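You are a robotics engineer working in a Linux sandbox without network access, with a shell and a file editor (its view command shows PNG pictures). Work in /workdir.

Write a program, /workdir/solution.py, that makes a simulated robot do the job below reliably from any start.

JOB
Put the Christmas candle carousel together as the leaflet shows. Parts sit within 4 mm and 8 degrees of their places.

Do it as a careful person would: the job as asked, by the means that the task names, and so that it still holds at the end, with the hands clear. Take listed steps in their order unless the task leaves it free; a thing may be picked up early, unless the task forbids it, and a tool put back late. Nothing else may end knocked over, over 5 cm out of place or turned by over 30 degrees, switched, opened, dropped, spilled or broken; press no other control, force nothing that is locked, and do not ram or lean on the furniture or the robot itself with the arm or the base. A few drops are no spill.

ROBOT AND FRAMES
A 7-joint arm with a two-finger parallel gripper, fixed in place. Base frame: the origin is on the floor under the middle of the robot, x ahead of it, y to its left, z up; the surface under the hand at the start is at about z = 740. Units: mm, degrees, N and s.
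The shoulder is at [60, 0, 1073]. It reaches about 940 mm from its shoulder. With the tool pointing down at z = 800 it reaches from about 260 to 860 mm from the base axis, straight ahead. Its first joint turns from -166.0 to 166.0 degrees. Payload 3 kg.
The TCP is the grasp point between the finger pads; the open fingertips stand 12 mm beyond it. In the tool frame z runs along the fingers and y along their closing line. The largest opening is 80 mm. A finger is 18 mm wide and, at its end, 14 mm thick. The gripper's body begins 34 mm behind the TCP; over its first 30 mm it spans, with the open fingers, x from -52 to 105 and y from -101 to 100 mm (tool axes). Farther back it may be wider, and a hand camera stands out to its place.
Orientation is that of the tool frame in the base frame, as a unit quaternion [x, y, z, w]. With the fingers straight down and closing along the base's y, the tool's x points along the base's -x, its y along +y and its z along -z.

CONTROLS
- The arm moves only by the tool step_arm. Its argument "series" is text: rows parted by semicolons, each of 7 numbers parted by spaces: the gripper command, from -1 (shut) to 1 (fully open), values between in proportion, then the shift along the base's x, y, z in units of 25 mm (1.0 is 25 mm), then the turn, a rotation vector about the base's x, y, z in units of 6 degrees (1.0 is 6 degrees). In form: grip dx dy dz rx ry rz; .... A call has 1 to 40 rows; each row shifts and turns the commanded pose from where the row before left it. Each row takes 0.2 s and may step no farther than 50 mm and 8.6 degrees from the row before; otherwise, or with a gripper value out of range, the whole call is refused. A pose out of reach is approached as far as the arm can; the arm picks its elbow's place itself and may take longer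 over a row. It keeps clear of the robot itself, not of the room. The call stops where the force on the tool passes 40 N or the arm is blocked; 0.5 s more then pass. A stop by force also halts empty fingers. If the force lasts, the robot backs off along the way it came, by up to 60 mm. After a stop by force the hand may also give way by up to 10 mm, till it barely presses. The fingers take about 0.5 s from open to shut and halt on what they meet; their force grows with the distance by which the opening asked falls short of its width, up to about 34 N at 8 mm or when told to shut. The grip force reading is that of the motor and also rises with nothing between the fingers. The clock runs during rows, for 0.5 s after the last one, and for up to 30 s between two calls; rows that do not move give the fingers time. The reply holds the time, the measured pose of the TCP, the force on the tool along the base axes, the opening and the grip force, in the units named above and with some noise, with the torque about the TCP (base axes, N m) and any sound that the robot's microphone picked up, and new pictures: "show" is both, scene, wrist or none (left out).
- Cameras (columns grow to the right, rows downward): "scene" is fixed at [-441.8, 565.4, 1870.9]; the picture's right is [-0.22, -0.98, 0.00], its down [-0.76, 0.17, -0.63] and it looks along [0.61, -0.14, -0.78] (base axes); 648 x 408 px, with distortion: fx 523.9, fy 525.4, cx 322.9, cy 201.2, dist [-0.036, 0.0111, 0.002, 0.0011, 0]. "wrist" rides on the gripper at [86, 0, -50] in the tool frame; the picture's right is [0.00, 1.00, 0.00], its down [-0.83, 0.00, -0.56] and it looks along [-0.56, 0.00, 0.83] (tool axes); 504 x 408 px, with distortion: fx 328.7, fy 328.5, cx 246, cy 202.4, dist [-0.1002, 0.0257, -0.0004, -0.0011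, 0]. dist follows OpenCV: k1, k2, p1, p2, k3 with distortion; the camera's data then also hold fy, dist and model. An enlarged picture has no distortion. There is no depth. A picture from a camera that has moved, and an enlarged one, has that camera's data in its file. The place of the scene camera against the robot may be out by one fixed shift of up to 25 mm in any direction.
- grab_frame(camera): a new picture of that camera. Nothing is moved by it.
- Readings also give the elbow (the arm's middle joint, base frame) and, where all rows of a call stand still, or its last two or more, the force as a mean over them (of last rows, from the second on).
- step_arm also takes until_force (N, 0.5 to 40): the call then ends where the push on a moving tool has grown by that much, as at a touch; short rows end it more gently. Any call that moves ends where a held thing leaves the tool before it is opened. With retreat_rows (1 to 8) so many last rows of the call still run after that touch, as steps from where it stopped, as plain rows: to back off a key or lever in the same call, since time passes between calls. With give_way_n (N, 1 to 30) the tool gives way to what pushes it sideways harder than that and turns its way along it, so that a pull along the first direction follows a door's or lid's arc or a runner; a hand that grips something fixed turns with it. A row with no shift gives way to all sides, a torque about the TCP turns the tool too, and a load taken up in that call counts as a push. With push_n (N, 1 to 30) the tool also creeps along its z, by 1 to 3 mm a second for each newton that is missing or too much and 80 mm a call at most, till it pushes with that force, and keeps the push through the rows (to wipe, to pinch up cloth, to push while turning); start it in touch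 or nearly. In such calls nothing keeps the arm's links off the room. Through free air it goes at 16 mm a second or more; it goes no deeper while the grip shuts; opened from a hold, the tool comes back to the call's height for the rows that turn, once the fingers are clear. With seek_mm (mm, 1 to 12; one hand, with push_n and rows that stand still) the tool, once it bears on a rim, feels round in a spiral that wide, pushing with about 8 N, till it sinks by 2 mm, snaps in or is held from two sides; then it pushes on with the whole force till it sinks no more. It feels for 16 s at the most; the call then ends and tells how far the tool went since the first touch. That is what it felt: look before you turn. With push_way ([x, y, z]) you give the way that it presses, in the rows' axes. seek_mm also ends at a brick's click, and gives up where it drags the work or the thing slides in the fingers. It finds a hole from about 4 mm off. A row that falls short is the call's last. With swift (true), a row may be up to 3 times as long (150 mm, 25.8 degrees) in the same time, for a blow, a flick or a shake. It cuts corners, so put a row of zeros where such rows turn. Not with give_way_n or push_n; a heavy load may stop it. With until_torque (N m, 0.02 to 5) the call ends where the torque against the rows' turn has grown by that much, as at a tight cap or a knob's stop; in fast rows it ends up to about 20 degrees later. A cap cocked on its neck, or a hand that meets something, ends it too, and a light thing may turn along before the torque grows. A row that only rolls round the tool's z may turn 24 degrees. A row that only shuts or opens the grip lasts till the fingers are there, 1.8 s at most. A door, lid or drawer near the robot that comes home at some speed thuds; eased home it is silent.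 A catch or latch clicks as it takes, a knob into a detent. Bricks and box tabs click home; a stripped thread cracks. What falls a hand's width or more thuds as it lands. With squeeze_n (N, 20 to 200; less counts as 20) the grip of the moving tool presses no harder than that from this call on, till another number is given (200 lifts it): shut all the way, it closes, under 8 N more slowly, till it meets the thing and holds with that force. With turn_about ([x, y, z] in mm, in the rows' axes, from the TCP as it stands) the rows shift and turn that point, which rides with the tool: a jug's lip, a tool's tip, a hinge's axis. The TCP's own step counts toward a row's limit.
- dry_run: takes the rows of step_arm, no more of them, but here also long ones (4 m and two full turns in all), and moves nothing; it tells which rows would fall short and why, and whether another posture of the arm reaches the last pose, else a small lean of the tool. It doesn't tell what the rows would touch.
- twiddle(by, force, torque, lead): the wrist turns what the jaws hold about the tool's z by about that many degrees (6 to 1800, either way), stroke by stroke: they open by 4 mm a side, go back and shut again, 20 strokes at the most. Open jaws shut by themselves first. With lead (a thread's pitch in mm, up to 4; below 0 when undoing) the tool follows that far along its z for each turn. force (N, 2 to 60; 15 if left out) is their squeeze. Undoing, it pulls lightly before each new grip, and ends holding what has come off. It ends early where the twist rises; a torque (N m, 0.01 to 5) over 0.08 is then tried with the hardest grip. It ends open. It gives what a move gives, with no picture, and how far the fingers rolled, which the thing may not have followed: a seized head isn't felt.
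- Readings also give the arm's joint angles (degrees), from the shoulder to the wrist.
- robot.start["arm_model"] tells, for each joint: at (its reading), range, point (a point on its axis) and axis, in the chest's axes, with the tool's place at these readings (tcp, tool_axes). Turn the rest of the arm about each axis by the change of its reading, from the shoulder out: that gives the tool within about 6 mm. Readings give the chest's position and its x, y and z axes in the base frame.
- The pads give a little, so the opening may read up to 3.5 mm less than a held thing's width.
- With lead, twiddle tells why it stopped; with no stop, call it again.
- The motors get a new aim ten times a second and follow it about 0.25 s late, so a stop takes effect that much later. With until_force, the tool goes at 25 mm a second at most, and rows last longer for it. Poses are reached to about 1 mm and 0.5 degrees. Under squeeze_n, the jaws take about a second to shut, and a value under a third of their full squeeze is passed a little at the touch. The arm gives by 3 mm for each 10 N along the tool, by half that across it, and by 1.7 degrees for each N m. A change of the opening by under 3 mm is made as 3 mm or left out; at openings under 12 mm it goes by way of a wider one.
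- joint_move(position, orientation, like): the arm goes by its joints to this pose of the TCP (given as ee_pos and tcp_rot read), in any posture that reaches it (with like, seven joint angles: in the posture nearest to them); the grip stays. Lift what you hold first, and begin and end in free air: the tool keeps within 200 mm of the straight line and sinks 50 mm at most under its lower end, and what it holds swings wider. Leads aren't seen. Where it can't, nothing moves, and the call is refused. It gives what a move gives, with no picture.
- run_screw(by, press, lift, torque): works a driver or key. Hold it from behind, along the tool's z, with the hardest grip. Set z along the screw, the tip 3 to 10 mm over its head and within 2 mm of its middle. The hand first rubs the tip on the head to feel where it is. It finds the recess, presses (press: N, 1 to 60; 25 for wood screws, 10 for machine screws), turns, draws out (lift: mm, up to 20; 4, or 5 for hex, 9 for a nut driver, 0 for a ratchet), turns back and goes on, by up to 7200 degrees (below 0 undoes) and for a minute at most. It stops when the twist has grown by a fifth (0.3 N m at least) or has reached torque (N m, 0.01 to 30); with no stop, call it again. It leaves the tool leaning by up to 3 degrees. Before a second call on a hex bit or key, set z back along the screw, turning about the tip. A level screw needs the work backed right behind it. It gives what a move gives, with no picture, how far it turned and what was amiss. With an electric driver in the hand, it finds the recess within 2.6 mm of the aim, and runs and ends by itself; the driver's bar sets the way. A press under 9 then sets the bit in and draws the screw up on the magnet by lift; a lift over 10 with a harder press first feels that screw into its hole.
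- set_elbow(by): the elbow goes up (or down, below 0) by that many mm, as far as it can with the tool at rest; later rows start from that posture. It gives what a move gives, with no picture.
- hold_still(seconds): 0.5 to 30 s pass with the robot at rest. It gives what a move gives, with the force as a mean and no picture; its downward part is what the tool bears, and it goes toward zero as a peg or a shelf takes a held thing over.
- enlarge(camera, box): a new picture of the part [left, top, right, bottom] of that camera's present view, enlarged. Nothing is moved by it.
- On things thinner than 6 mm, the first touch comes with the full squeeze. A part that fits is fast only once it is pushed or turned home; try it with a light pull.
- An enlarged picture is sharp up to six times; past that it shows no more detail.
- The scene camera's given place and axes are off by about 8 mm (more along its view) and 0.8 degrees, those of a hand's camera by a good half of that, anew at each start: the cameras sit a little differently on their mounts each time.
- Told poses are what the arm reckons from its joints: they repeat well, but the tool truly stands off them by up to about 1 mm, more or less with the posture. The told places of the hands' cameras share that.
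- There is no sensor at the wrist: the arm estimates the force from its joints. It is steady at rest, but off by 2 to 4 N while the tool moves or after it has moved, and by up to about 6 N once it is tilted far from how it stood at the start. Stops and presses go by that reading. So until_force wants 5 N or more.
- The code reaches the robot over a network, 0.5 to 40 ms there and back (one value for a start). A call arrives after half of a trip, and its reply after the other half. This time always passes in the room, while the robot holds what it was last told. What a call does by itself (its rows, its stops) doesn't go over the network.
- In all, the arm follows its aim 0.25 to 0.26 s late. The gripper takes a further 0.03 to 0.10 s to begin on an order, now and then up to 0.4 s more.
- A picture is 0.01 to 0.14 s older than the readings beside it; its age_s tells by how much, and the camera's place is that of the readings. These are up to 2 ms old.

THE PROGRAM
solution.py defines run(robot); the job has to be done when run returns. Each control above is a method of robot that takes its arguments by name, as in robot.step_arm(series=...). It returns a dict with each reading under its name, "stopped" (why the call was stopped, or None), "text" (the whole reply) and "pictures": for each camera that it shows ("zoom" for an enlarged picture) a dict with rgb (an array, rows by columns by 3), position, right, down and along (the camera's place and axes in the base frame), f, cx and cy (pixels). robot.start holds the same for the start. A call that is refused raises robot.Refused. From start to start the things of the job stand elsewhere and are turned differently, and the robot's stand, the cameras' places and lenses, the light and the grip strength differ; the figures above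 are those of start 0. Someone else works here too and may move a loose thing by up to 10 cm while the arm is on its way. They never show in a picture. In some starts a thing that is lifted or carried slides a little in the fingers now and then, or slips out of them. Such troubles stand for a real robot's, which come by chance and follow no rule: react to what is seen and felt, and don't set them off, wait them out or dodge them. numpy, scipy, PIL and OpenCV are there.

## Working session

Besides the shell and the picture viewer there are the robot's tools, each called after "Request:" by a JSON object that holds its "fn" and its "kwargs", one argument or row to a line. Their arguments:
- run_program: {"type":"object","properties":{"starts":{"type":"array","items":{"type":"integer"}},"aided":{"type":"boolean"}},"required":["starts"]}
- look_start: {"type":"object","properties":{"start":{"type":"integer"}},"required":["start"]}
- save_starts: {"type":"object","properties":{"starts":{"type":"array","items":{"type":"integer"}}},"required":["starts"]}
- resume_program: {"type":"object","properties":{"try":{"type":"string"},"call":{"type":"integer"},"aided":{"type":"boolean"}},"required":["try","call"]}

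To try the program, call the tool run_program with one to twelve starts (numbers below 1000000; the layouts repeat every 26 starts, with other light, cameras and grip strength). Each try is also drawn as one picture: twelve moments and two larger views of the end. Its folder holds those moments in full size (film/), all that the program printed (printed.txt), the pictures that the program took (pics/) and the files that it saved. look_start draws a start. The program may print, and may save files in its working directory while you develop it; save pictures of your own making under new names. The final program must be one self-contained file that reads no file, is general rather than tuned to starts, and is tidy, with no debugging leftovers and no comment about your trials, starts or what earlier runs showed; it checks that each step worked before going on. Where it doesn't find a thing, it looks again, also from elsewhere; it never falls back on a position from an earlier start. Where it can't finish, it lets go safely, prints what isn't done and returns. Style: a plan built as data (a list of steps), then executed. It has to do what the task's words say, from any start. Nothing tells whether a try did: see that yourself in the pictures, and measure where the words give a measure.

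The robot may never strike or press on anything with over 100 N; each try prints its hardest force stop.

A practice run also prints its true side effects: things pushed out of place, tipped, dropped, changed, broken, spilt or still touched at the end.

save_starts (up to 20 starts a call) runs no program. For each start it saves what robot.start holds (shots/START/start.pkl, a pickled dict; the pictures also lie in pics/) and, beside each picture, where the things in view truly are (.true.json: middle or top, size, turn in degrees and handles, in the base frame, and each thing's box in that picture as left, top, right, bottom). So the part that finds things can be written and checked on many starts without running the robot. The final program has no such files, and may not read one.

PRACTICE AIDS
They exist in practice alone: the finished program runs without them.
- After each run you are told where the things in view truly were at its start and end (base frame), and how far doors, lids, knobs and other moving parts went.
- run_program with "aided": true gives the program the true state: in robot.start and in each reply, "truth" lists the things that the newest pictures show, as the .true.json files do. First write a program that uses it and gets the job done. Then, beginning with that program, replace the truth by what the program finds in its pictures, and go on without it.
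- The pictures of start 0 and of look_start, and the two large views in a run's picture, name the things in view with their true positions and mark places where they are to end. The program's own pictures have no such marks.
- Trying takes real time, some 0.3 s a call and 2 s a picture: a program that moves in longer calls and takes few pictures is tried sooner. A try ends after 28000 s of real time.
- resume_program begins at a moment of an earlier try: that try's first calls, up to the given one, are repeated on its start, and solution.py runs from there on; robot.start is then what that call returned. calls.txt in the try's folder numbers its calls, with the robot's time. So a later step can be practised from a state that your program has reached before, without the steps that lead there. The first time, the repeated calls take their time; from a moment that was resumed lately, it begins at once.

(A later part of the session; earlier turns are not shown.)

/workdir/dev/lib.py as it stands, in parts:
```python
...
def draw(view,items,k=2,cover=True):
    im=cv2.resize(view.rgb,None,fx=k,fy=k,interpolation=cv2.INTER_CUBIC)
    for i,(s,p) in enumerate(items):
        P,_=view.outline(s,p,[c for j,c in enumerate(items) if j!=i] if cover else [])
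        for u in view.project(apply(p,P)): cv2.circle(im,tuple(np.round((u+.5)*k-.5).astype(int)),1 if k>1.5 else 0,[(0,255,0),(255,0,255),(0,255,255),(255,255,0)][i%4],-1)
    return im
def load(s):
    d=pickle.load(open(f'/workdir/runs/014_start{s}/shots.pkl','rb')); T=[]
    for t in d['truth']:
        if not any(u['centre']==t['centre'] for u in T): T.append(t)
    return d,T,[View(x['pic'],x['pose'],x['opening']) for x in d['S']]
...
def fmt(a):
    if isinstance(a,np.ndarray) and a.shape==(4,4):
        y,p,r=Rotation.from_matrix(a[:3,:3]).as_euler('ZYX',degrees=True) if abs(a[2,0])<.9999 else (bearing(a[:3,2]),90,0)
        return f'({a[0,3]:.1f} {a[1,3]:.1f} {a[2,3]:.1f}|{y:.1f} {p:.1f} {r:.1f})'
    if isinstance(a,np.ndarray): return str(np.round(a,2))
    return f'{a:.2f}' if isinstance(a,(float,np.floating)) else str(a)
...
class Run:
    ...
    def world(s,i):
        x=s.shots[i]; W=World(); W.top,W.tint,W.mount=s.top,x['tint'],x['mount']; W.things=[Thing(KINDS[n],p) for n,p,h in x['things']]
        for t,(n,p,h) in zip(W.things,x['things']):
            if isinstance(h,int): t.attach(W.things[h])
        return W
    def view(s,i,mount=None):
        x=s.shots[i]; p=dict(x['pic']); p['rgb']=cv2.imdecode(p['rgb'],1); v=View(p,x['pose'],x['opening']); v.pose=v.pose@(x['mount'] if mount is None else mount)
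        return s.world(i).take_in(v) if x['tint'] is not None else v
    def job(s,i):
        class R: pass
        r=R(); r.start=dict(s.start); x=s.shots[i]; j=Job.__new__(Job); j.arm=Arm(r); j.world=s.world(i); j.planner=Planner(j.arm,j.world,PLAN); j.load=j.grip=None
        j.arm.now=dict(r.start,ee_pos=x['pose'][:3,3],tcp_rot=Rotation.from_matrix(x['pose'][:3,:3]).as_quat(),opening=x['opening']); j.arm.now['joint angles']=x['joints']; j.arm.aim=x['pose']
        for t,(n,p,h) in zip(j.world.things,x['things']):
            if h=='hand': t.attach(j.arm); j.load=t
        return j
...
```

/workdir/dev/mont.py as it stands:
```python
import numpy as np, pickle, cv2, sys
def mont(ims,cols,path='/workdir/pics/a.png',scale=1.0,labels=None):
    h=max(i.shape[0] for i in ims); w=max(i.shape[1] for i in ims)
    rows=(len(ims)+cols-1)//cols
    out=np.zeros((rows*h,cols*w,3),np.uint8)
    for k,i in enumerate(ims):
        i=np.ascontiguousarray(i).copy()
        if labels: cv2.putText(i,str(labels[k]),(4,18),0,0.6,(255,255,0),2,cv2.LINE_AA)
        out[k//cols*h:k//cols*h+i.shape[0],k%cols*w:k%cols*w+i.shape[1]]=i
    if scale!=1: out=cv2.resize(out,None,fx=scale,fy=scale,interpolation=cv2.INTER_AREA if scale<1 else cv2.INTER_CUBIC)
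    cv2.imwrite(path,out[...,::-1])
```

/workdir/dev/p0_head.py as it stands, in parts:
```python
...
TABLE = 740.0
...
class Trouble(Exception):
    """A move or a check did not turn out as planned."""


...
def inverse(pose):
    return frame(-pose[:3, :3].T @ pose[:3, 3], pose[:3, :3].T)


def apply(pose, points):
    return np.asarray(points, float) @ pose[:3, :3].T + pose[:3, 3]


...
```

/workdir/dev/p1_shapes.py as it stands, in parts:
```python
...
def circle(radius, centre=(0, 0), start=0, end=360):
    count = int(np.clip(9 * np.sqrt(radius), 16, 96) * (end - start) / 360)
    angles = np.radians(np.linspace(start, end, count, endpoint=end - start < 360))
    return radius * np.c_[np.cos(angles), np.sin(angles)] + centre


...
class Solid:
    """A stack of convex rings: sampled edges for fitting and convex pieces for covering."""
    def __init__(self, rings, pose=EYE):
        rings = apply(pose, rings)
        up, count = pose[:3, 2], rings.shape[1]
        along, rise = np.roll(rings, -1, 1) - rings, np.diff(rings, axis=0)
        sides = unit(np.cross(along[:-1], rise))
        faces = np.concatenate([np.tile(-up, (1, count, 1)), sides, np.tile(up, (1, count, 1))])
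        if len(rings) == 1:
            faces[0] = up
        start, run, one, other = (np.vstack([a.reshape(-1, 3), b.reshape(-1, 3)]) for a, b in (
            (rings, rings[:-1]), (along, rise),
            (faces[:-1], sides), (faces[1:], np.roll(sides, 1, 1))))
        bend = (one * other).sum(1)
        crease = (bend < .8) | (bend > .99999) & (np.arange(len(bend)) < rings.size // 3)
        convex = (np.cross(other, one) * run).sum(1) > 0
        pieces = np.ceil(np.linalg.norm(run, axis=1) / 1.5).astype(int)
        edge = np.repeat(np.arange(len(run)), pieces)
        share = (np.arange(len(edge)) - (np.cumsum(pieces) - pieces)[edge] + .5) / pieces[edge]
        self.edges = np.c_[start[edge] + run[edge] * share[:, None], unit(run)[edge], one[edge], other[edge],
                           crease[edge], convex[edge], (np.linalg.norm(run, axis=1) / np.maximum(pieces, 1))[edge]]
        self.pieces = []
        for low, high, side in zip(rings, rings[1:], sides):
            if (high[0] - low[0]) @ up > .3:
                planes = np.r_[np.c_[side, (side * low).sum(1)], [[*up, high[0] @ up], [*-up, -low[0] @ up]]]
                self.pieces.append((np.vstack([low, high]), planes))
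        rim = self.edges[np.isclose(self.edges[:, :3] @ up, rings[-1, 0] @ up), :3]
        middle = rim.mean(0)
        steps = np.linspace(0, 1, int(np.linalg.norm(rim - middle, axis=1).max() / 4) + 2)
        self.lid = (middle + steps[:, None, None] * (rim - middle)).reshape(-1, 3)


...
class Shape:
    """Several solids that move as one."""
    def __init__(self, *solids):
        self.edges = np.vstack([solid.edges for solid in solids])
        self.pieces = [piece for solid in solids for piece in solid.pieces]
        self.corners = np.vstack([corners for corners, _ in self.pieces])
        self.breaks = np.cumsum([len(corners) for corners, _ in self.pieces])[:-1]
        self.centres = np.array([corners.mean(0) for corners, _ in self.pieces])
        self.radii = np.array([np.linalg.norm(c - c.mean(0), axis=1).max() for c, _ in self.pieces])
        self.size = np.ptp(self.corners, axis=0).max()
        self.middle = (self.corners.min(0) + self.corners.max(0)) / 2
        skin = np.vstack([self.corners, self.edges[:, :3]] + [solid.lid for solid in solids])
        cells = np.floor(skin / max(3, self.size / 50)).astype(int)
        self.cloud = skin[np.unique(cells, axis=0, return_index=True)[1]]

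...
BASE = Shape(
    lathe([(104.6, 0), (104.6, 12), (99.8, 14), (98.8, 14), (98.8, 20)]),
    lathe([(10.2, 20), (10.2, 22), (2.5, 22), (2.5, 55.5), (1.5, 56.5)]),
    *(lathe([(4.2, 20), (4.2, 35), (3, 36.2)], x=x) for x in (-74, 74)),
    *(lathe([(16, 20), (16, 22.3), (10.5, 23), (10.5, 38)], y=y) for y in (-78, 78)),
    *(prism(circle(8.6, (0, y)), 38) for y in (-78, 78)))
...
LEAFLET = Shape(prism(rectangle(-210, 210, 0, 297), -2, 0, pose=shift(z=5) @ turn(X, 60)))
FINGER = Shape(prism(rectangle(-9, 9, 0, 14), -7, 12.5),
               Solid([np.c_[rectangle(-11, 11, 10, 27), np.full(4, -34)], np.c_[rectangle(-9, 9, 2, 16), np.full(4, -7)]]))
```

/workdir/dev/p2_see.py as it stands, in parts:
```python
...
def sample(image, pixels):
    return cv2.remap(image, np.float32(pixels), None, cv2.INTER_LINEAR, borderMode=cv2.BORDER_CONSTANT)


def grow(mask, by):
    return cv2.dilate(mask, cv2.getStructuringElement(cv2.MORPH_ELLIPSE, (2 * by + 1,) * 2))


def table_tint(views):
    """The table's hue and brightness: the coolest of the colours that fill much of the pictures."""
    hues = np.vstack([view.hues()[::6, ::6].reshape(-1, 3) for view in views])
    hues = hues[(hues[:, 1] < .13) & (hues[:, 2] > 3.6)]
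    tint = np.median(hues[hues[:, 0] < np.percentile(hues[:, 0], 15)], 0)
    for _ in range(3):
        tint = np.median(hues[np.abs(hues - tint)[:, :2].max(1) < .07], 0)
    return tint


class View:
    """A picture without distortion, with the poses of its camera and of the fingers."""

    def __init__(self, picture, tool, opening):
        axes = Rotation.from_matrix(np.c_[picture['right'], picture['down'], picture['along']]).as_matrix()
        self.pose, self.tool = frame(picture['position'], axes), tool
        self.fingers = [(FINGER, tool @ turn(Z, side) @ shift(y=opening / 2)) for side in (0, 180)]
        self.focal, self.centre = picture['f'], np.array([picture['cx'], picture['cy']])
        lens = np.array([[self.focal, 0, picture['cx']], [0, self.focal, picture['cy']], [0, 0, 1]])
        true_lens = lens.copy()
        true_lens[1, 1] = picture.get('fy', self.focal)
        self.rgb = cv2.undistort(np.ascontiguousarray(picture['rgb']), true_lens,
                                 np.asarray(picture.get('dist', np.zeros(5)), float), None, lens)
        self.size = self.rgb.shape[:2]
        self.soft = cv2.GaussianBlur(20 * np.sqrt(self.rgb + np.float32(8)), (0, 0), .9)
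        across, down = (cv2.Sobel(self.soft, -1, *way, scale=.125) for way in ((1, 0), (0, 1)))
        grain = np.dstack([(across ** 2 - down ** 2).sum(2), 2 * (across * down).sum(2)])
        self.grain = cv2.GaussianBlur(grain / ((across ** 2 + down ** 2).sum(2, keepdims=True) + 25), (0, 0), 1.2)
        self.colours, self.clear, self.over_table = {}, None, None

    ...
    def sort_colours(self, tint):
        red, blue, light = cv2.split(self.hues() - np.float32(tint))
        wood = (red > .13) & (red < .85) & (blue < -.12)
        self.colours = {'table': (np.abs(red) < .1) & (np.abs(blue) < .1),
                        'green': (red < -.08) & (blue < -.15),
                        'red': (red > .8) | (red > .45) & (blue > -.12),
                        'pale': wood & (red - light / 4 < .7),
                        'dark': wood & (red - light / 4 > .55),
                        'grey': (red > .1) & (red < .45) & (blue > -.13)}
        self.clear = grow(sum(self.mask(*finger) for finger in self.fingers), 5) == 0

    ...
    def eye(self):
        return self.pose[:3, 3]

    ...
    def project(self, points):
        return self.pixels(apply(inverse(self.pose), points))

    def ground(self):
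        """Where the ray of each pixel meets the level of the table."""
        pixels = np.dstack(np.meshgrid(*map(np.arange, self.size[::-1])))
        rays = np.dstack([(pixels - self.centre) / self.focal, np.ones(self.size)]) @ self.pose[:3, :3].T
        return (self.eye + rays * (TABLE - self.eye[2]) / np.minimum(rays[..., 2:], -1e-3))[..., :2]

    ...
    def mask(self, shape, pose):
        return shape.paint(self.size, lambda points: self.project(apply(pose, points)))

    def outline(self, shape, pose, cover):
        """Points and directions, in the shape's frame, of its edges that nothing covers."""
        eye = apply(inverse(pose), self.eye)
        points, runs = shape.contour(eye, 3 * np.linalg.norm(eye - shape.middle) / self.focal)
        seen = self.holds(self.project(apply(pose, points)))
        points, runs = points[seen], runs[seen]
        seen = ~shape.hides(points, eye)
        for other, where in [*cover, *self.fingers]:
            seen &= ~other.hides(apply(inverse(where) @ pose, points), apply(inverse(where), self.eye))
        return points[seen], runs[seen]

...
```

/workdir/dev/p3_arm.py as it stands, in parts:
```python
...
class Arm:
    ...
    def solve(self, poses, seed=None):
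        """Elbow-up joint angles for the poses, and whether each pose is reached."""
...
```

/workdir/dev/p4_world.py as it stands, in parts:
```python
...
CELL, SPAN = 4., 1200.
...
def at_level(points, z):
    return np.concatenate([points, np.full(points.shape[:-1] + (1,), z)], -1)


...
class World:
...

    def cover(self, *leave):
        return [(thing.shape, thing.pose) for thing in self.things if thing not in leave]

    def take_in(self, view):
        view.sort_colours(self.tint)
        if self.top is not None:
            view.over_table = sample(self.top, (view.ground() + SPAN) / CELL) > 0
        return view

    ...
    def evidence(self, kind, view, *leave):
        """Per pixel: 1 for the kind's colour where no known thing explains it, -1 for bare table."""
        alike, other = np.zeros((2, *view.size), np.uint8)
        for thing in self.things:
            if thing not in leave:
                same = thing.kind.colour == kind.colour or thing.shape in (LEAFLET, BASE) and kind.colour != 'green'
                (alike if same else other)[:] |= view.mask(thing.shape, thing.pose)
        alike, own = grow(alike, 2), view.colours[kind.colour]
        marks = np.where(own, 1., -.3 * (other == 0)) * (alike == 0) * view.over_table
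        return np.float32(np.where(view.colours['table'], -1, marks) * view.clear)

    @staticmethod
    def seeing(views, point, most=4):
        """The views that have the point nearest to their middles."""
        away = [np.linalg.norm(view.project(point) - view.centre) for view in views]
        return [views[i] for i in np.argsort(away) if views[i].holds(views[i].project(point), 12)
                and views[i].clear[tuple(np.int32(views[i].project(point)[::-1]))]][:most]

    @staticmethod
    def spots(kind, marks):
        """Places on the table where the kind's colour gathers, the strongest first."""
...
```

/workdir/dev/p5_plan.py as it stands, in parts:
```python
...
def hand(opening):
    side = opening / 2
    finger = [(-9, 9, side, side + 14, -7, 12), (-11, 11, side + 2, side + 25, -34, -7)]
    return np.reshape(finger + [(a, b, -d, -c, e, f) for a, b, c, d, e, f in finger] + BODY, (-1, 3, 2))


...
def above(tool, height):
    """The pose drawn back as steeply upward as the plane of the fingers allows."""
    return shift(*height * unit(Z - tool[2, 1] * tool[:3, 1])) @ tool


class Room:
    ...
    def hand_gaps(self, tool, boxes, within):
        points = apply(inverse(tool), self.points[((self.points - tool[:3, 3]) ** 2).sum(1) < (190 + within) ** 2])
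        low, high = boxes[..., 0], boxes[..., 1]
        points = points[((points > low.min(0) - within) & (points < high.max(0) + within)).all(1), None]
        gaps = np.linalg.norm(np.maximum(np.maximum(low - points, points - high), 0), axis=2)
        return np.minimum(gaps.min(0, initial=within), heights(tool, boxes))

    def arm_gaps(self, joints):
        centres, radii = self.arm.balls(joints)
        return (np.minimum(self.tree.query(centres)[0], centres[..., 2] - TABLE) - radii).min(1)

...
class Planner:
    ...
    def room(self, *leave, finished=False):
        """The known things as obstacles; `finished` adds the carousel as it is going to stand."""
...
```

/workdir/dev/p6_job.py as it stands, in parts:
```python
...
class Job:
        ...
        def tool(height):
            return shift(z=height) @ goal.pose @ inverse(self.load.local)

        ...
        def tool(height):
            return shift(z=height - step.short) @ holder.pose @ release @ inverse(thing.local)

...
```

View /workdir/pics/a.png

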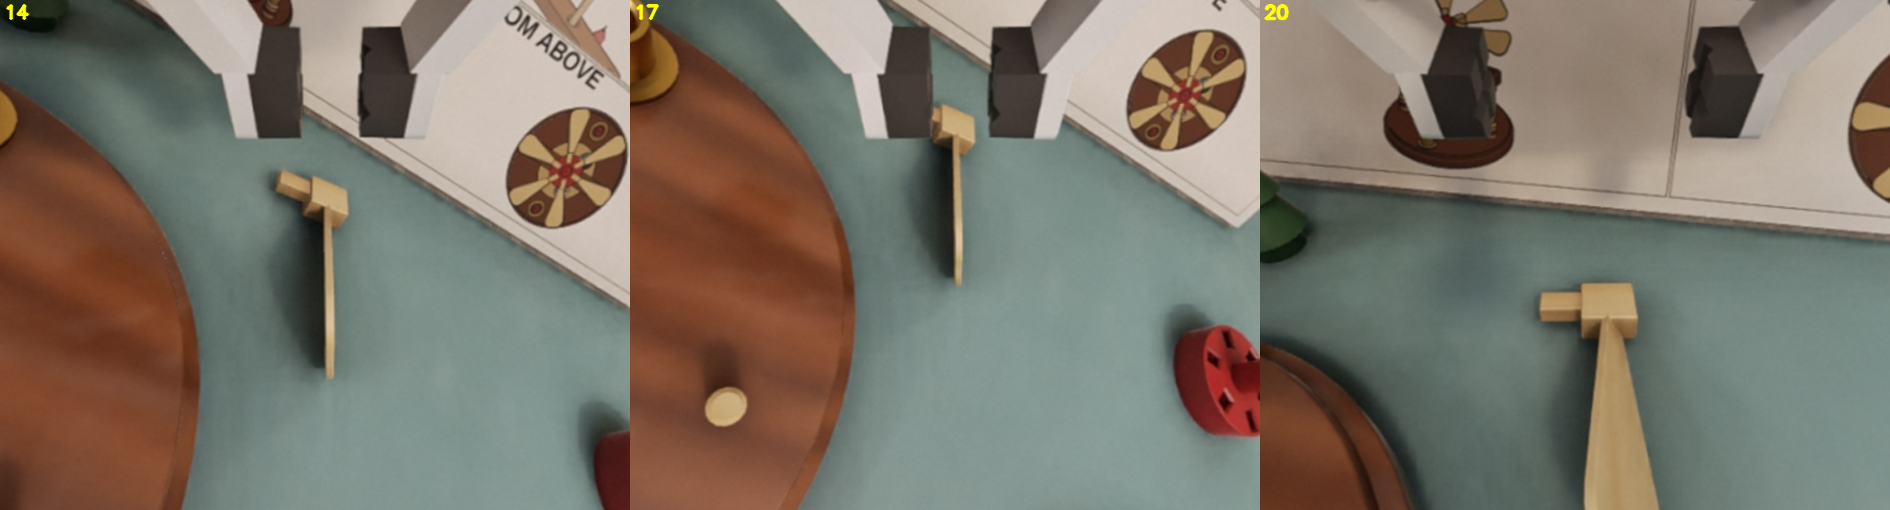

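```bash
cd /workdir/dev; cat > t.py <<'E'
from lib import *
r=Run('016_start12')
for i in (14,17):
    j=r.job(i); T=j.arm.pose; room=j.planner.room()
    goal=above(T,-70)
    for h in (0,10,20): print(i,h,fmt(above(goal,h)),np.round(room.hand_gaps(above(goal,h),hand(13.4),30),0), room.arm_gaps(j.arm.solve([above(goal,h)],j.arm.joints)[0]))
for n in ('016_start22','016_start3','015_start22','015_start3'):
    r=Run(n); W=r.world(len(r.shots)-1); print(n, fmt(W.mount))
    for t in W.things:
        if isinstance(t.holder,Thing): print('   ',t.kind.name,fmt(t.local), round(np.hypot(*t.local[:2,3]),1))
E
python3 t.py; grep inserted /workdir/runs/016_start3/log.txt | cut -c1-30 | tr '\n' ';'
```

```text
14 0 (686.5 434.9 763.6|-119.5 0.1 -152.4) [ 3.  8.  5.  7.  7. 17. 29. 30. 30. 30. 30. 30.] [81.69]
14 10 (682.4 437.2 772.4|-119.5 0.1 -152.4) [ 6. 13.  5. 12. 16. 23. 30. 30. 30. 30. 30. 30.] [91.12]
14 20 (678.4 439.5 781.3|-119.5 0.1 -152.4) [ 7. 21.  6. 21. 24. 29. 30. 30. 30. 30. 30. 30.] [96.86]
17 0 (673.3 418.4 770.1|-125.3 -10.5 -151.5) [ 5.  8.  6.  9.  8. 15. 30. 30. 30. 30. 30. 30.] [87.59]
17 10 (669.2 420.8 778.9|-125.3 -10.5 -151.5) [ 5. 15.  6. 16. 15. 22. 30. 30. 30. 30. 30. 30.] [88.29]
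17 20 (665.2 423.1 787.7|-125.3 -10.5 -151.5) [ 7. 24.  8. 25. 20. 30. 30. 30. 30. 30. 30. 30.] [89.63]
016_start22 (-1.3 -0.3 2.6|0.4 0.6 0.0)
    bridge (-0.5 -0.6 109.7|-0.0 -0.1 0.1) 0.8
    turntable (-1.1 -0.5 23.4|-2.2 -0.1 -0.0) 1.2
    hub (-0.1 -0.5 143.8|22.8 -0.1 -0.6) 0.5
    candle (0.4 -78.0 22.8|-90.0 1.2 -0.7) 78.0
    candle (-0.1 78.5 25.6|90.0 -0.7 0.3) 78.5
    post (73.4 -0.2 21.8|0.0 -0.4 -0.3) 73.4
    post (-73.6 0.1 21.6|180.0 -0.3 0.3) 73.6
    tree (-34.3 -0.1 7.6|180.0 -0.1 0.4) 34.3
    tree (18.3 30.6 5.8|60.0 0.2 -0.0) 35.7
    snowman (16.7 -29.3 8.1|-60.0 0.8 -0.3) 33.7
    vane (-10.6 19.1 16.6|120.6 2.7 -0.2) 21.9
    vane (-11.7 -19.6 17.8|-119.0 2.2 -0.8) 22.9
    vane (11.3 19.2 17.0|61.4 1.0 0.1) 22.3
    vane (22.5 -0.2 17.5|1.3 0.4 0.1) 22.5
016_start3 (4.2 -2.7 -9.7|0.5 -0.0 0.1)
    bridge (-0.0 0.2 109.9|0.1 -0.1 0.1) 0.2
    turntable (-0.0 -0.6 23.5|-19.6 -0.2 0.1) 0.7
    hub (1.0 0.2 143.8|29.2 -0.9 -0.9) 1.0
    candle (0.6 -78.6 22.8|-90.0 1.7 -0.6) 78.6
    candle (-0.1 78.2 25.4|90.0 -0.8 0.3) 78.2
    post (73.3 0.6 21.5|0.0 -0.4 -0.3) 73.3
    post (-74.3 0.6 22.3|-180.0 0.4 0.3) 74.3
    tree (-33.9 0.1 7.3|180.0 -0.2 0.6) 33.9
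    tree (17.8 29.4 5.2|60.0 0.3 0.1) 34.4
    snowman (16.8 -29.2 8.4|-60.0 0.6 0.4) 33.7
    vane (23.7 -0.4 18.3|1.0 2.0 -1.4) 23.7
    vane (12.0 19.2 17.6|62.0 2.9 -0.1) 22.7
    vane (-12.1 -19.3 19.0|-119.4 2.6 -1.0) 22.7
    vane (-11.1 19.6 16.4|122.2 2.7 0.2) 22.5
015_start22 (-1.3 -0.7 2.9|0.5 0.6 -0.0)
015_start3 (4.2 -2.9 -10.1|0.5 -0.0 0.1)
    turntable (-0.0 -0.8 23.9|-0.3 0.2 -0.1) 0.8
    tree (-34.1 0.6 7.6|180.0 0.4 0.7) 34.1
    snowman (17.0 -29.2 8.2|-60.0 0.7 0.3) 33.8
  68   inserted -0.22 None [ 0;  96   inserted 0.08 None [-0.; 124   inserted 1.05 None [ 0.; 153   inserted -0.20 None [-0; 181   inserted 0.32 None [0.4; 207   inserted 0.55 None [1.4; 234   inserted 0.43 None [ 0.; 260   inserted 0.35 None [-0.; 287   inserted -0.32 None [-0; 314   inserted 0.75 None [-0.; 341   inserted -0.01 None [-0; 388   inserted 0.20 None [-0.; 437   inserted 0.68 None [-0.; 513   inserted 0.76 None [-1.; 593   inserted 9.69 stopped i; 598   inserted 5.98 stopped i; 603   inserted 6.26 stopped i; 608   inserted 6.53 stopped i; 613   inserted 10.38 stopped ; 618   inserted 6.67 stopped i;
```

```bash
cd /workdir
cat > solution.py <<'E'
import numpy as np
def run(robot):
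    r=robot.start; print(r['ee_pos'],r['ft_force'],r['opening'])
    d=np.array([28.3,-16,-62.])/70
    g=13.4/40-1
    for i in range(12):
        s=d*3/25
        r=robot.step_arm(series=f'{g} {s[0]} {s[1]} {s[2]} 0 0 0; {g} 0 0 0 0 0 0; {g} 0 0 0 0 0 0',until_force=10)
        print(i,r['ee_pos'],r['ft_force'],r['torque'],(r['stopped'] or '')[:30])
        if r['stopped']: break
    robot.grab_frame(camera='wrist')
    robot.enlarge(camera='scene',box=[200,80,440,260])
E
```

```text
(no output)
```

Request:
{"fn": "resume_program", "kwargs": {
  "try": "016_start12",
  "call": 51
}}

```text
start 12: the program ran to its end; ended at 103 s after 14 calls; force stops 0; side effects: cc base is still touched; picture: runs/017_start12/film.png
truly, at the start (base frame, mm): carousel base middle [534.0, 356.0, 768.0], turned -46.0 degrees; carousel turntable middle [485.0, 601.0, 813.0], turned -120.0 degrees; wooden tree middle [573.0, 697.0, 769.0], turned 24.0 degrees; wooden tree middle [623.0, 577.0, 769.0], turned -6.0 degrees; wooden snowman middle [474.0, 213.0, 764.0], turned 150.0 degrees; carousel post middle [255.0, 587.0, 811.0], turned -42.0 degrees; carousel candle middle [338.0, 513.0, 781.0], turned -42.0 degrees; carousel post middle [296.0, 550.0, 811.0], turned -42.0 degrees; carousel candle middle [379.0, 477.0, 781.0], turned -42.0 degrees; carousel bridge middle [236.0, 460.0, 746.0], turned -64.0 degrees; fan hub middle [806.0, 290.0, 762.0], turned 125.0 degrees; fan vane middle [771.0, -57.0, 751.0], turned -14.0 degrees; fan vane middle [689.0, 442.0, 752.0], turned -124.0 degrees; fan vane middle [927.0, 182.0, 752.0], turned -77.0 degrees; fan vane middle [786.0, 158.0, 764.0], turned 40.0 degrees; fan vane middle [654.0, 29.0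, 752.0], turned 127.0 degrees
truly, at the end (base frame, mm): carousel base middle [535.0, 447.0, 769.0], turned -47.0 degrees; wooden snowman middle [474.0, 213.0, 764.0], turned 150.0 degrees; carousel candle middle [338.0, 513.0, 781.0], turned -42.0 degrees; carousel post middle [296.0, 550.0, 811.0], turned -42.0 degrees; carousel candle middle [379.0, 477.0, 781.0], turned -42.0 degrees; carousel bridge middle [236.0, 460.0, 746.0], turned -64.0 degrees; fan hub middle [806.0, 290.0, 762.0], turned 125.0 degrees; fan vane middle [771.0, -57.0, 751.0], turned -14.0 degrees; fan vane middle [689.0, 442.0, 752.0], turned -124.0 degrees; fan vane middle [927.0, 182.0, 752.0], turned -77.0 degrees; fan vane middle [786.0, 158.0, 764.0], turned 40.0 degrees; fan vane middle [654.0, 29.0, 752.0], turned 127.0 degrees; fan vane middle [722.0, 109.0, 747.0], turned -60.0 degrees; carousel leaflet middle [834.0, 567.0, 873.0], turned -44.0 degrees; vane holder middle [741.0, 153.0, 751.0], turned -50.0 degrees; post holder middle [317.0, 532.0, 755.0], turned -42.0 degrees
[669.7, 446.1, 800.1] [-1.6, -0.9, 0.5] 13.2
0 [671.6, 444.5, 796.9] [-1.8, -1.2, 0.4] [0.15, -0.05, -0.08] 
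1 [672.1, 443.8, 793.9] [-1.8, -0.8, 1.0] [0.17, 0.02, -0.1] 
2 [673.5, 442.8, 791.5] [-1.6, -0.2, 1.0] [0.12, 0.06, -0.11] 
3 [674.5, 443.2, 790.7] [-3.4, -0.2, 4.5] [0.31, 0.36, -0.02] 
4 [674.9, 443.2, 790.0] [-4.2, 0.6, 7.6] [0.44, 0.67, -0.05] 
5 [675.5, 443.9, 788.9] [-5.7, 1.1, 11.3] [0.64, 1.02, 0.11] 
6 [675.8, 443.7, 787.8] [-8.0, 0.4, 13.3] [0.76, 1.08, 0.26] 
7 [676.4, 444.3, 787.0] [-10.6, 0.8, 16.7] [0.87, 1.36, 0.35] 
8 [677.1, 444.2, 786.5] [-11.0, 0.4, 19.7] [1.04, 1.61, 0.35] 
9 [677.6, 444.4, 785.9] [-12.2, 0.6, 22.6] [1.16, 1.88, 0.37] 
10 [678.2, 445.0, 784.8] [-15.4, 0.2, 25.8] [1.32, 2.13, 0.6] 
11 [678.4, 445.1, 784.0] [-16.5, -0.4, 29.0] [1.51, 2.38, 0.67]
```

```bash
cd /workdir
cd dev; mkdir -p old1; cp p?_*.py old1/
python3 - <<'E'
import re
def sub(f,a,b,n=1):
    s=open(f).read(); assert s.count(a)>=1,(f,a); open(f,'w').write(s.replace(a,b) if n==0 else s.replace(a,b,n))
sub('p0_head.py','''    """A move or a check did not turn out as planned."""
''','''    """A move or a check did not turn out as planned; `place` is where to look, `thing` what was not found there."""

    def __init__(self, text, place=None, thing=None):
        super().__init__(text)
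        self.place, self.thing = place, thing
''')
sub('p1_shapes.py','''        rings = apply(pose, rings)
''','''        self.rings, self.pose = rings, pose
        rings = apply(pose, rings)
''')
sub('p1_shapes.py','''        self.edges = np.vstack([solid.edges for solid in solids])
''','''        self.solids = solids
        self.edges = np.vstack([solid.edges for solid in solids])
''')
sub('p2_see.py','''def table_tint(''','''def shrink(mask, by):
    return 1 - grow(1 - mask, by)


def table_tint(''')
sub('p2_see.py',"self.fingers = [(FINGER","self.near = [(FINGER")
sub('p2_see.py',"self.clear = grow(sum(self.mask(*finger) for finger in self.fingers), 5) == 0","self.clear = grow(sum(self.mask(*body) for body in self.near), 5) == 0")
sub('p2_see.py',"[*cover, *self.fingers]","[*cover, *self.near]")
sub('p2_see.py','with the poses of its camera and of the fingers."""','with the pose of its camera; `near` holds the fingers and their load."""')
sub('p4_world.py','''    def cover(self, *leave):
        return [(thing.shape, thing.pose) for thing in self.things if thing not in leave]
''','''    def standing(self, *leave):
        return [thing for thing in self.things if thing not in leave and not isinstance(thing.holder, Arm)]

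    def cover(self, *leave):
        return [(thing.shape, thing.pose) for thing in self.standing(*leave)]

    def family(self, holder):
        """A thing and all that has been fitted to it."""
        return [holder] + [part for thing in self.things if thing.holder is holder for part in self.family(thing)]

    def whole(self, holder):
        """One shape for a thing and all that has been fitted to it."""
        parts = self.family(holder)
        return holder.shape if len(parts) == 1 else Shape(*(
            Solid(solid.rings, inverse(holder.pose) @ part.pose @ solid.pose)
            for part in parts for solid in part.shape.solids))
''')
sub('p4_world.py','''        for thing in self.things:
            if thing not in leave:
                same = thing.kind.colour == kind.colour or thing.shape in (LEAFLET, BASE) and kind.colour != 'green'
                (alike if same else other)[:] |= view.mask(thing.shape, thing.pose)
''','''        for thing in self.standing(*leave):
            same = thing.kind.colour == kind.colour or thing.shape in (LEAFLET, BASE) and kind.colour != 'green'
            (alike if same else other)[:] |= view.mask(thing.shape, thing.pose)
''')
sub('p4_world.py','''    @staticmethod
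    def seeing(''','''    def surprises(self, view):
        """Places where a picture shows a thing instead of bare table, or the other way round."""
        known = np.uint8(sum(view.mask(*body) for body in self.cover()) > 0)
        margin = int(5 * view.focal / (view.eye[2] - TABLE)) + 1
        odd = np.where(view.colours['table'], shrink(known, margin), 1 - grow(known, margin))
        odd &= shrink(np.uint8(view.clear & view.over_table), 2 * margin)
        pixels = cv2.connectedComponentsWithStats(shrink(odd, (margin + 1) // 2))[3][1:].astype(int)
        return at_level(view.ground()[pixels[:, 1], pixels[:, 0]], TABLE + 10)

    @staticmethod
    def seeing(''')
E
cat > t.py <<'E'
from lib import *
ims=[];lab=[]
for n in ('016_start22','016_start3','016_start12'):
    r=Run(n)
    for i in range(14,len(r.shots)):
        j=r.job(i); W=j.world; v=r.view(i)
        if j.load: v.near.append((j.load.shape,j.load.pose)); W.take_in(v)
        s=W.surprises(v)
        if len(s):
            print(n,i,r.shots[i]['call'],np.round(s[:3,:2]).tolist())
            im=draw(v,W.cover(),.6)
            for u in v.project(s): cv2.circle(im,tuple((u*.6).astype(int)),8,(255,0,0),2)
            ims.append(im[::-1,::-1]);lab.append(f'{n[9:]}:{i}')
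mont(ims[:30],6,labels=lab)
E
python3 t.py
```

```text
016_start22 14 49 [[528.0, 943.0]]
016_start22 15 56 [[527.0, 942.0]]
016_start22 19 76 [[425.0, 153.0]]
016_start22 20 83 [[423.0, 156.0]]
016_start22 22 91 [[285.0, 596.0]]
016_start22 23 98 [[209.0, 536.0]]
016_start22 27 119 [[518.0, 593.0]]
016_start22 32 148 [[289.0, 651.0], [280.0, 664.0]]
016_start22 33 153 [[280.0, 672.0]]
016_start22 34 158 [[223.0, 357.0], [287.0, 675.0]]
016_start22 35 163 [[294.0, 670.0]]
016_start22 42 204 [[485.0, 904.0]]
016_start22 43 211 [[482.0, 902.0]]
016_start22 67 336 [[292.0, 284.0]]
016_start22 74 376 [[747.0, 614.0]]
016_start22 75 383 [[743.0, 611.0]]
016_start22 82 425 [[661.0, 169.0], [677.0, 196.0]]
016_start22 83 432 [[658.0, 167.0]]
016_start22 84 437 [[477.0, 311.0], [467.0, 339.0], [482.0, 279.0]]
016_start22 85 440 [[472.0, 322.0], [456.0, 298.0], [145.0, 644.0]]
016_start22 86 447 [[480.0, 310.0], [467.0, 342.0], [472.0, 314.0]]
016_start22 87 451 [[560.0, 362.0], [556.0, 368.0], [802.0, 648.0]]
016_start22 88 458 [[561.0, 362.0], [782.0, 634.0]]
016_start22 90 471 [[744.0, 617.0]]
016_start22 91 478 [[740.0, 608.0]]
016_start22 98 520 [[742.0, 616.0]]
016_start22 99 527 [[740.0, 611.0]]
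016_start22 102 542 [[269.0, 314.0], [318.0, 289.0]]
016_start22 106 568 [[746.0, 617.0]]
016_start22 107 575 [[743.0, 612.0]]
016_start22 108 581 [[33.0, 624.0], [3.0, 610.0]]
016_start22 109 584 [[458.0, 653.0], [243.0, 386.0], [378.0, 761.0]]
016_start22 110 589 [[460.0, 652.0], [240.0, 388.0], [378.0, 755.0]]
016_start22 111 594 [[456.0, 652.0], [366.0, 746.0], [246.0, 381.0]]
016_start22 112 599 [[452.0, 653.0], [254.0, 374.0], [361.0, 744.0]]
016_start22 113 604 [[451.0, 654.0], [356.0, 741.0], [258.0, 370.0]]
016_start22 114 609 [[447.0, 655.0], [258.0, 368.0], [357.0, 748.0]]
016_start3 14 49 [[578.0, 722.0]]
016_start3 40 190 [[562.0, 704.0]]
016_start3 41 197 [[564.0, 706.0]]
016_start3 57 282 [[35.0, 550.0]]
016_start3 58 285 [[35.0, 551.0]]
016_start3 59 292 [[34.0, 550.0]]
016_start3 60 298 [[560.0, 294.0]]
016_start3 61 305 [[561.0, 293.0]]
016_start3 69 346 [[143.0, 368.0]]
016_start3 75 383 [[478.0, 224.0], [464.0, 273.0], [81.0, 597.0]]
016_start3 76 386 [[480.0, 231.0], [477.0, 250.0], [465.0, 273.0]]
016_start3 77 393 [[478.0, 222.0], [84.0, 597.0], [40.0, 606.0]]
016_start3 89 470 [[655.0, 102.0], [678.0, 134.0], [737.0, 152.0]]
016_start3 90 475 [[855.0, 430.0]]
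016_start3 91 482 [[860.0, 431.0]]
016_start3 104 565 [[832.0, 422.0]]
016_start3 105 572 [[828.0, 420.0]]
016_start3 108 584 [[561.0, 715.0]]
016_start3 109 588 [[483.0, 587.0], [273.0, 306.0], [412.0, 689.0]]
016_start3 110 591 [[459.0, 612.0], [345.0, 744.0], [126.0, 443.0]]
016_start3 111 596 [[462.0, 609.0], [346.0, 732.0], [128.0, 441.0]]
016_start3 112 601 [[461.0, 609.0], [343.0, 731.0], [133.0, 437.0]]
016_start3 113 606 [[461.0, 608.0], [345.0, 726.0], [137.0, 434.0]]
016_start3 114 611 [[455.0, 612.0], [334.0, 732.0], [129.0, 435.0]]
016_start3 115 616 [[452.0, 613.0], [327.0, 732.0]]
016_start12 14 50 [[628.0, 384.0], [618.0, 468.0]]
016_start12 15 58 [[582.0, 317.0], [526.0, 495.0], [413.0, 489.0]]
016_start12 16 61 [[535.0, 311.0], [689.0, 439.0], [563.0, 497.0]]
016_start12 17 65 [[620.0, 357.0], [613.0, 477.0]]
016_start12 18 73 [[582.0, 317.0], [527.0, 495.0], [413.0, 489.0]]
016_start12 19 76 [[535.0, 311.0], [689.0, 438.0], [563.0, 497.0]]
016_start12 20 80 [[621.0, 479.0]]
016_start12 21 87 [[621.0, 480.0]]
016_start12 23 102 [[535.0, 498.0], [722.0, 732.0]]
016_start12 24 109 [[535.0, 495.0]]
016_start12 25 112 [[508.0, 308.0], [503.0, 500.0]]
016_start12 26 115 [[559.0, 504.0], [442.0, 348.0]]
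016_start12 27 118 [[549.0, 521.0], [609.0, 304.0], [493.0, 271.0]]
016_start12 28 121 [[365.0, 533.0]]
016_start12 29 124 [[385.0, 515.0]]
016_start12 30 131 [[391.0, 510.0]]
016_start12 31 136 [[353.0, 225.0]]
016_start12 32 143 [[354.0, 224.0]]
016_start12 34 152 [[714.0, 464.0]]
016_start12 36 165 [[701.0, 687.0]]
016_start12 37 172 [[702.0, 688.0]]
```

View /workdir/pics/a.png

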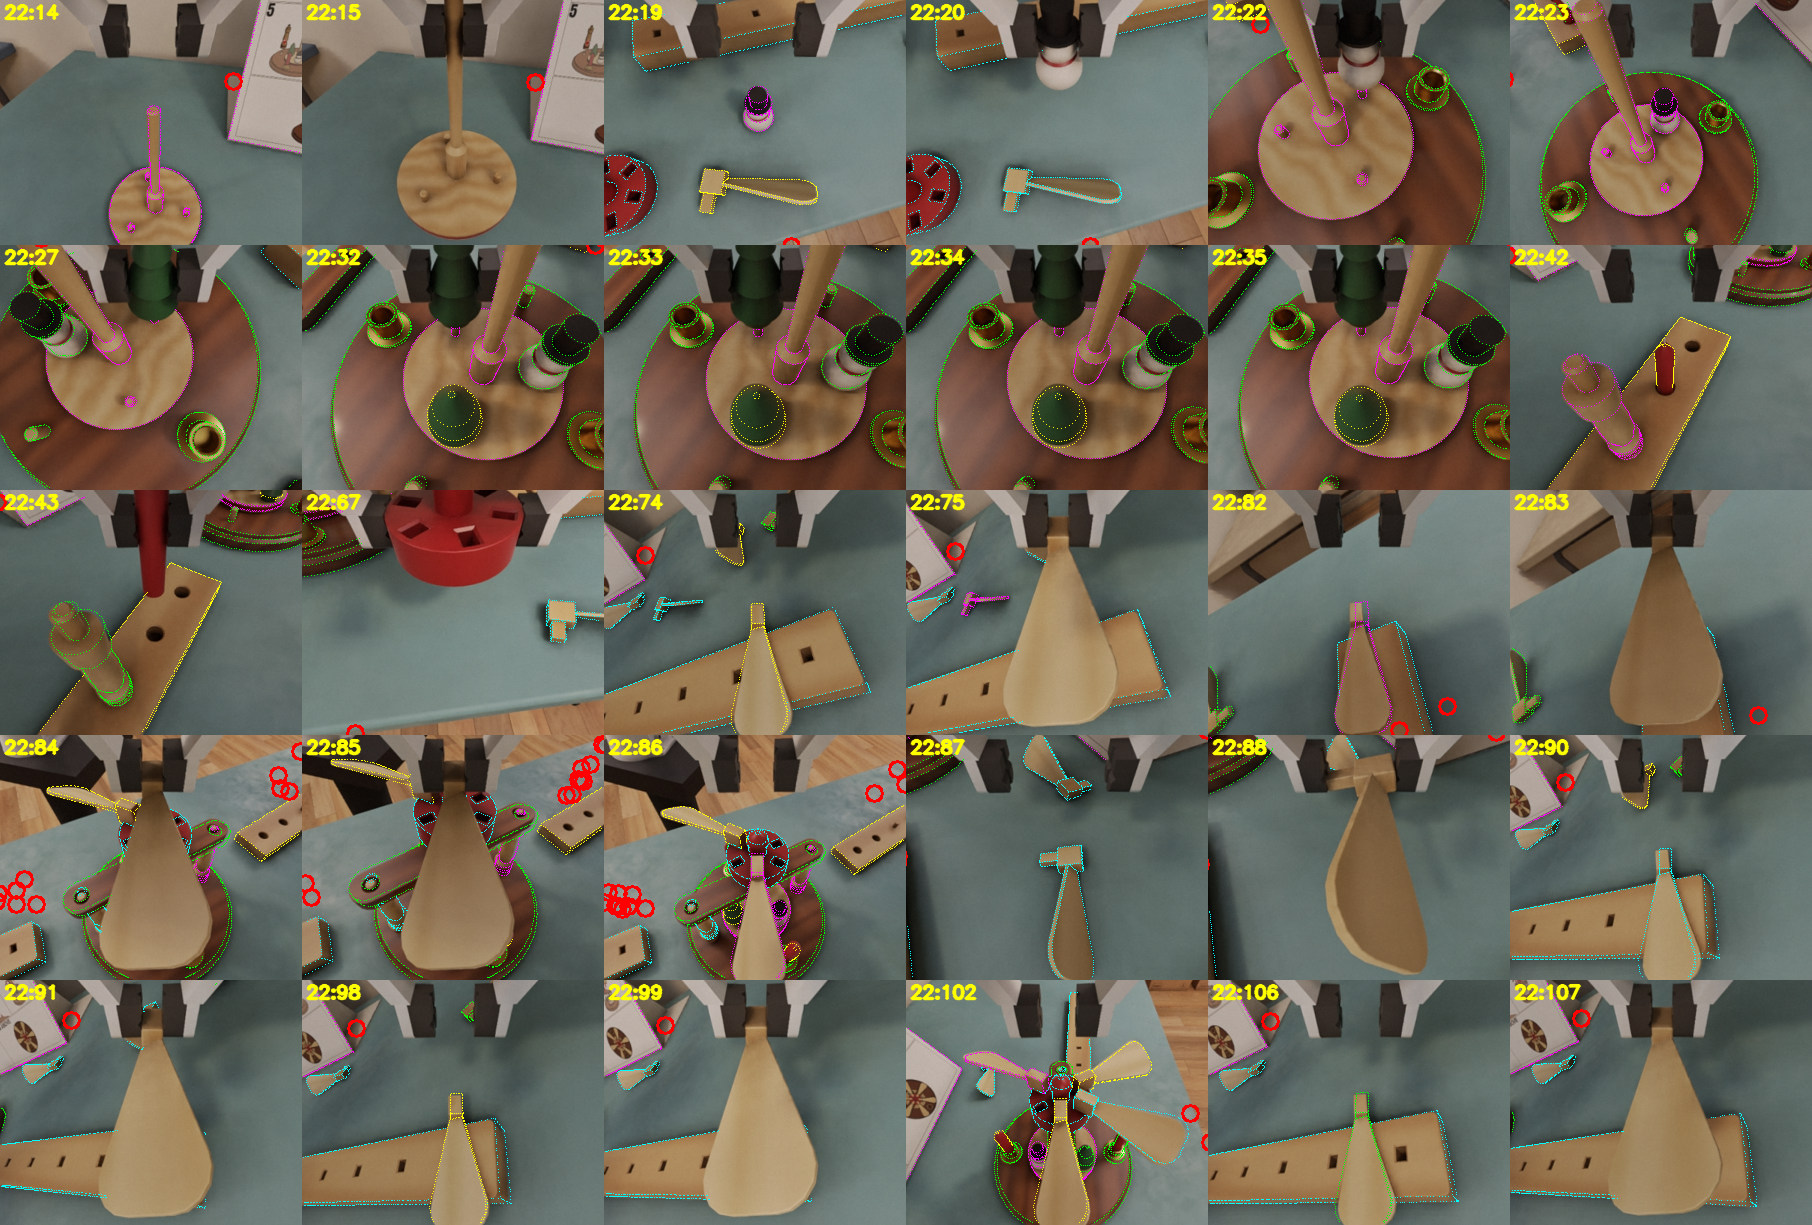

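```bash
cd /workdir/dev; cat > ed.py <<'E'
def sub(f,a,b,n=1):
    s=open('/workdir/dev/'+f).read(); assert s.count(a)>=1,(f,a); open('/workdir/dev/'+f,'w').write(s.replace(a,b) if n==0 else s.replace(a,b,n))
def between(f,a,b,new):
    s=open('/workdir/dev/'+f).read(); i=s.index(a); j=s.index(b,i+1) if b else len(s); open('/workdir/dev/'+f,'w').write(s[:i]+new+s[j:])
E
python3 - <<'E'
from ed import *
between('p4_world.py','    def surprises(','    @staticmethod\n    def seeing','''    def surprises(self, view):
        """Places near the hand where a picture shows a thing instead of bare table, or the other way round."""
        known, ground = np.uint8(sum(view.mask(*body) for body in self.cover()) > 0), view.ground()
        margin = int(5 * view.focal / (view.eye[2] - TABLE)) + 1
        stray = sum(view.colours[colour] for colour in ('pale', 'dark', 'red', 'green')) > grow(known, margin) * 9
        odd = (stray | view.colours['table'] & (shrink(known, margin) > 0)) & (shrink(np.uint8(view.clear), margin) > 0)
        odd &= sample(shrink(self.top, 6), (ground + SPAN) / CELL) > 0
        odd &= np.linalg.norm(ground - view.tool[:2, 3], axis=2) < 200
        pixels = cv2.connectedComponentsWithStats(shrink(np.uint8(odd), (margin + 1) // 2))[3][1:].astype(int)
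        return at_level(ground[pixels[:, 1], pixels[:, 0]], TABLE + 10)

''')
E
python3 t.py | cut -c1-100
```

```text
016_start22 22 91 [[285.0, 596.0]]
016_start22 27 119 [[517.0, 589.0]]
016_start22 32 148 [[289.0, 651.0], [285.0, 657.0]]
016_start22 35 163 [[294.0, 668.0]]
016_start22 82 425 [[661.0, 169.0], [677.0, 196.0]]
016_start22 83 432 [[660.0, 167.0]]
016_start22 109 584 [[454.0, 650.0]]
016_start22 110 589 [[457.0, 650.0]]
016_start22 111 594 [[453.0, 649.0]]
016_start22 112 599 [[450.0, 651.0]]
016_start22 113 604 [[448.0, 651.0]]
016_start22 114 609 [[444.0, 652.0]]
016_start3 61 305 [[562.0, 290.0]]
016_start3 89 470 [[655.0, 102.0], [678.0, 134.0], [737.0, 152.0]]
016_start3 109 588 [[480.0, 584.0]]
016_start3 110 591 [[458.0, 604.0]]
016_start3 111 596 [[461.0, 601.0]]
016_start3 112 601 [[459.0, 601.0]]
016_start3 113 606 [[461.0, 600.0]]
016_start3 114 611 [[455.0, 602.0]]
016_start3 115 616 [[451.0, 605.0]]
016_start12 14 50 [[628.0, 384.0], [618.0, 468.0]]
016_start12 15 58 [[582.0, 317.0], [536.0, 494.0], [699.0, 445.0]]
016_start12 16 61 [[589.0, 318.0], [689.0, 439.0], [614.0, 466.0]]
016_start12 17 65 [[620.0, 357.0], [613.0, 477.0]]
016_start12 18 73 [[582.0, 317.0], [537.0, 494.0], [701.0, 446.0]]
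016_start12 19 76 [[589.0, 318.0], [689.0, 438.0], [614.0, 465.0]]
016_start12 20 80 [[620.0, 479.0]]
016_start12 21 87 [[620.0, 480.0]]
016_start12 23 102 [[533.0, 499.0]]
016_start12 24 109 [[532.0, 497.0]]
016_start12 25 112 [[511.0, 308.0], [505.0, 496.0]]
016_start12 26 115 [[605.0, 473.0], [446.0, 343.0]]
016_start12 27 118 [[549.0, 517.0], [607.0, 310.0], [492.0, 276.0]]
016_start12 28 121 [[366.0, 532.0]]
016_start12 34 152 [[701.0, 466.0]]
016_start12 36 165 [[705.0, 685.0], [742.0, 700.0], [720.0, 701.0]]
016_start12 37 172 [[709.0, 689.0]]
```

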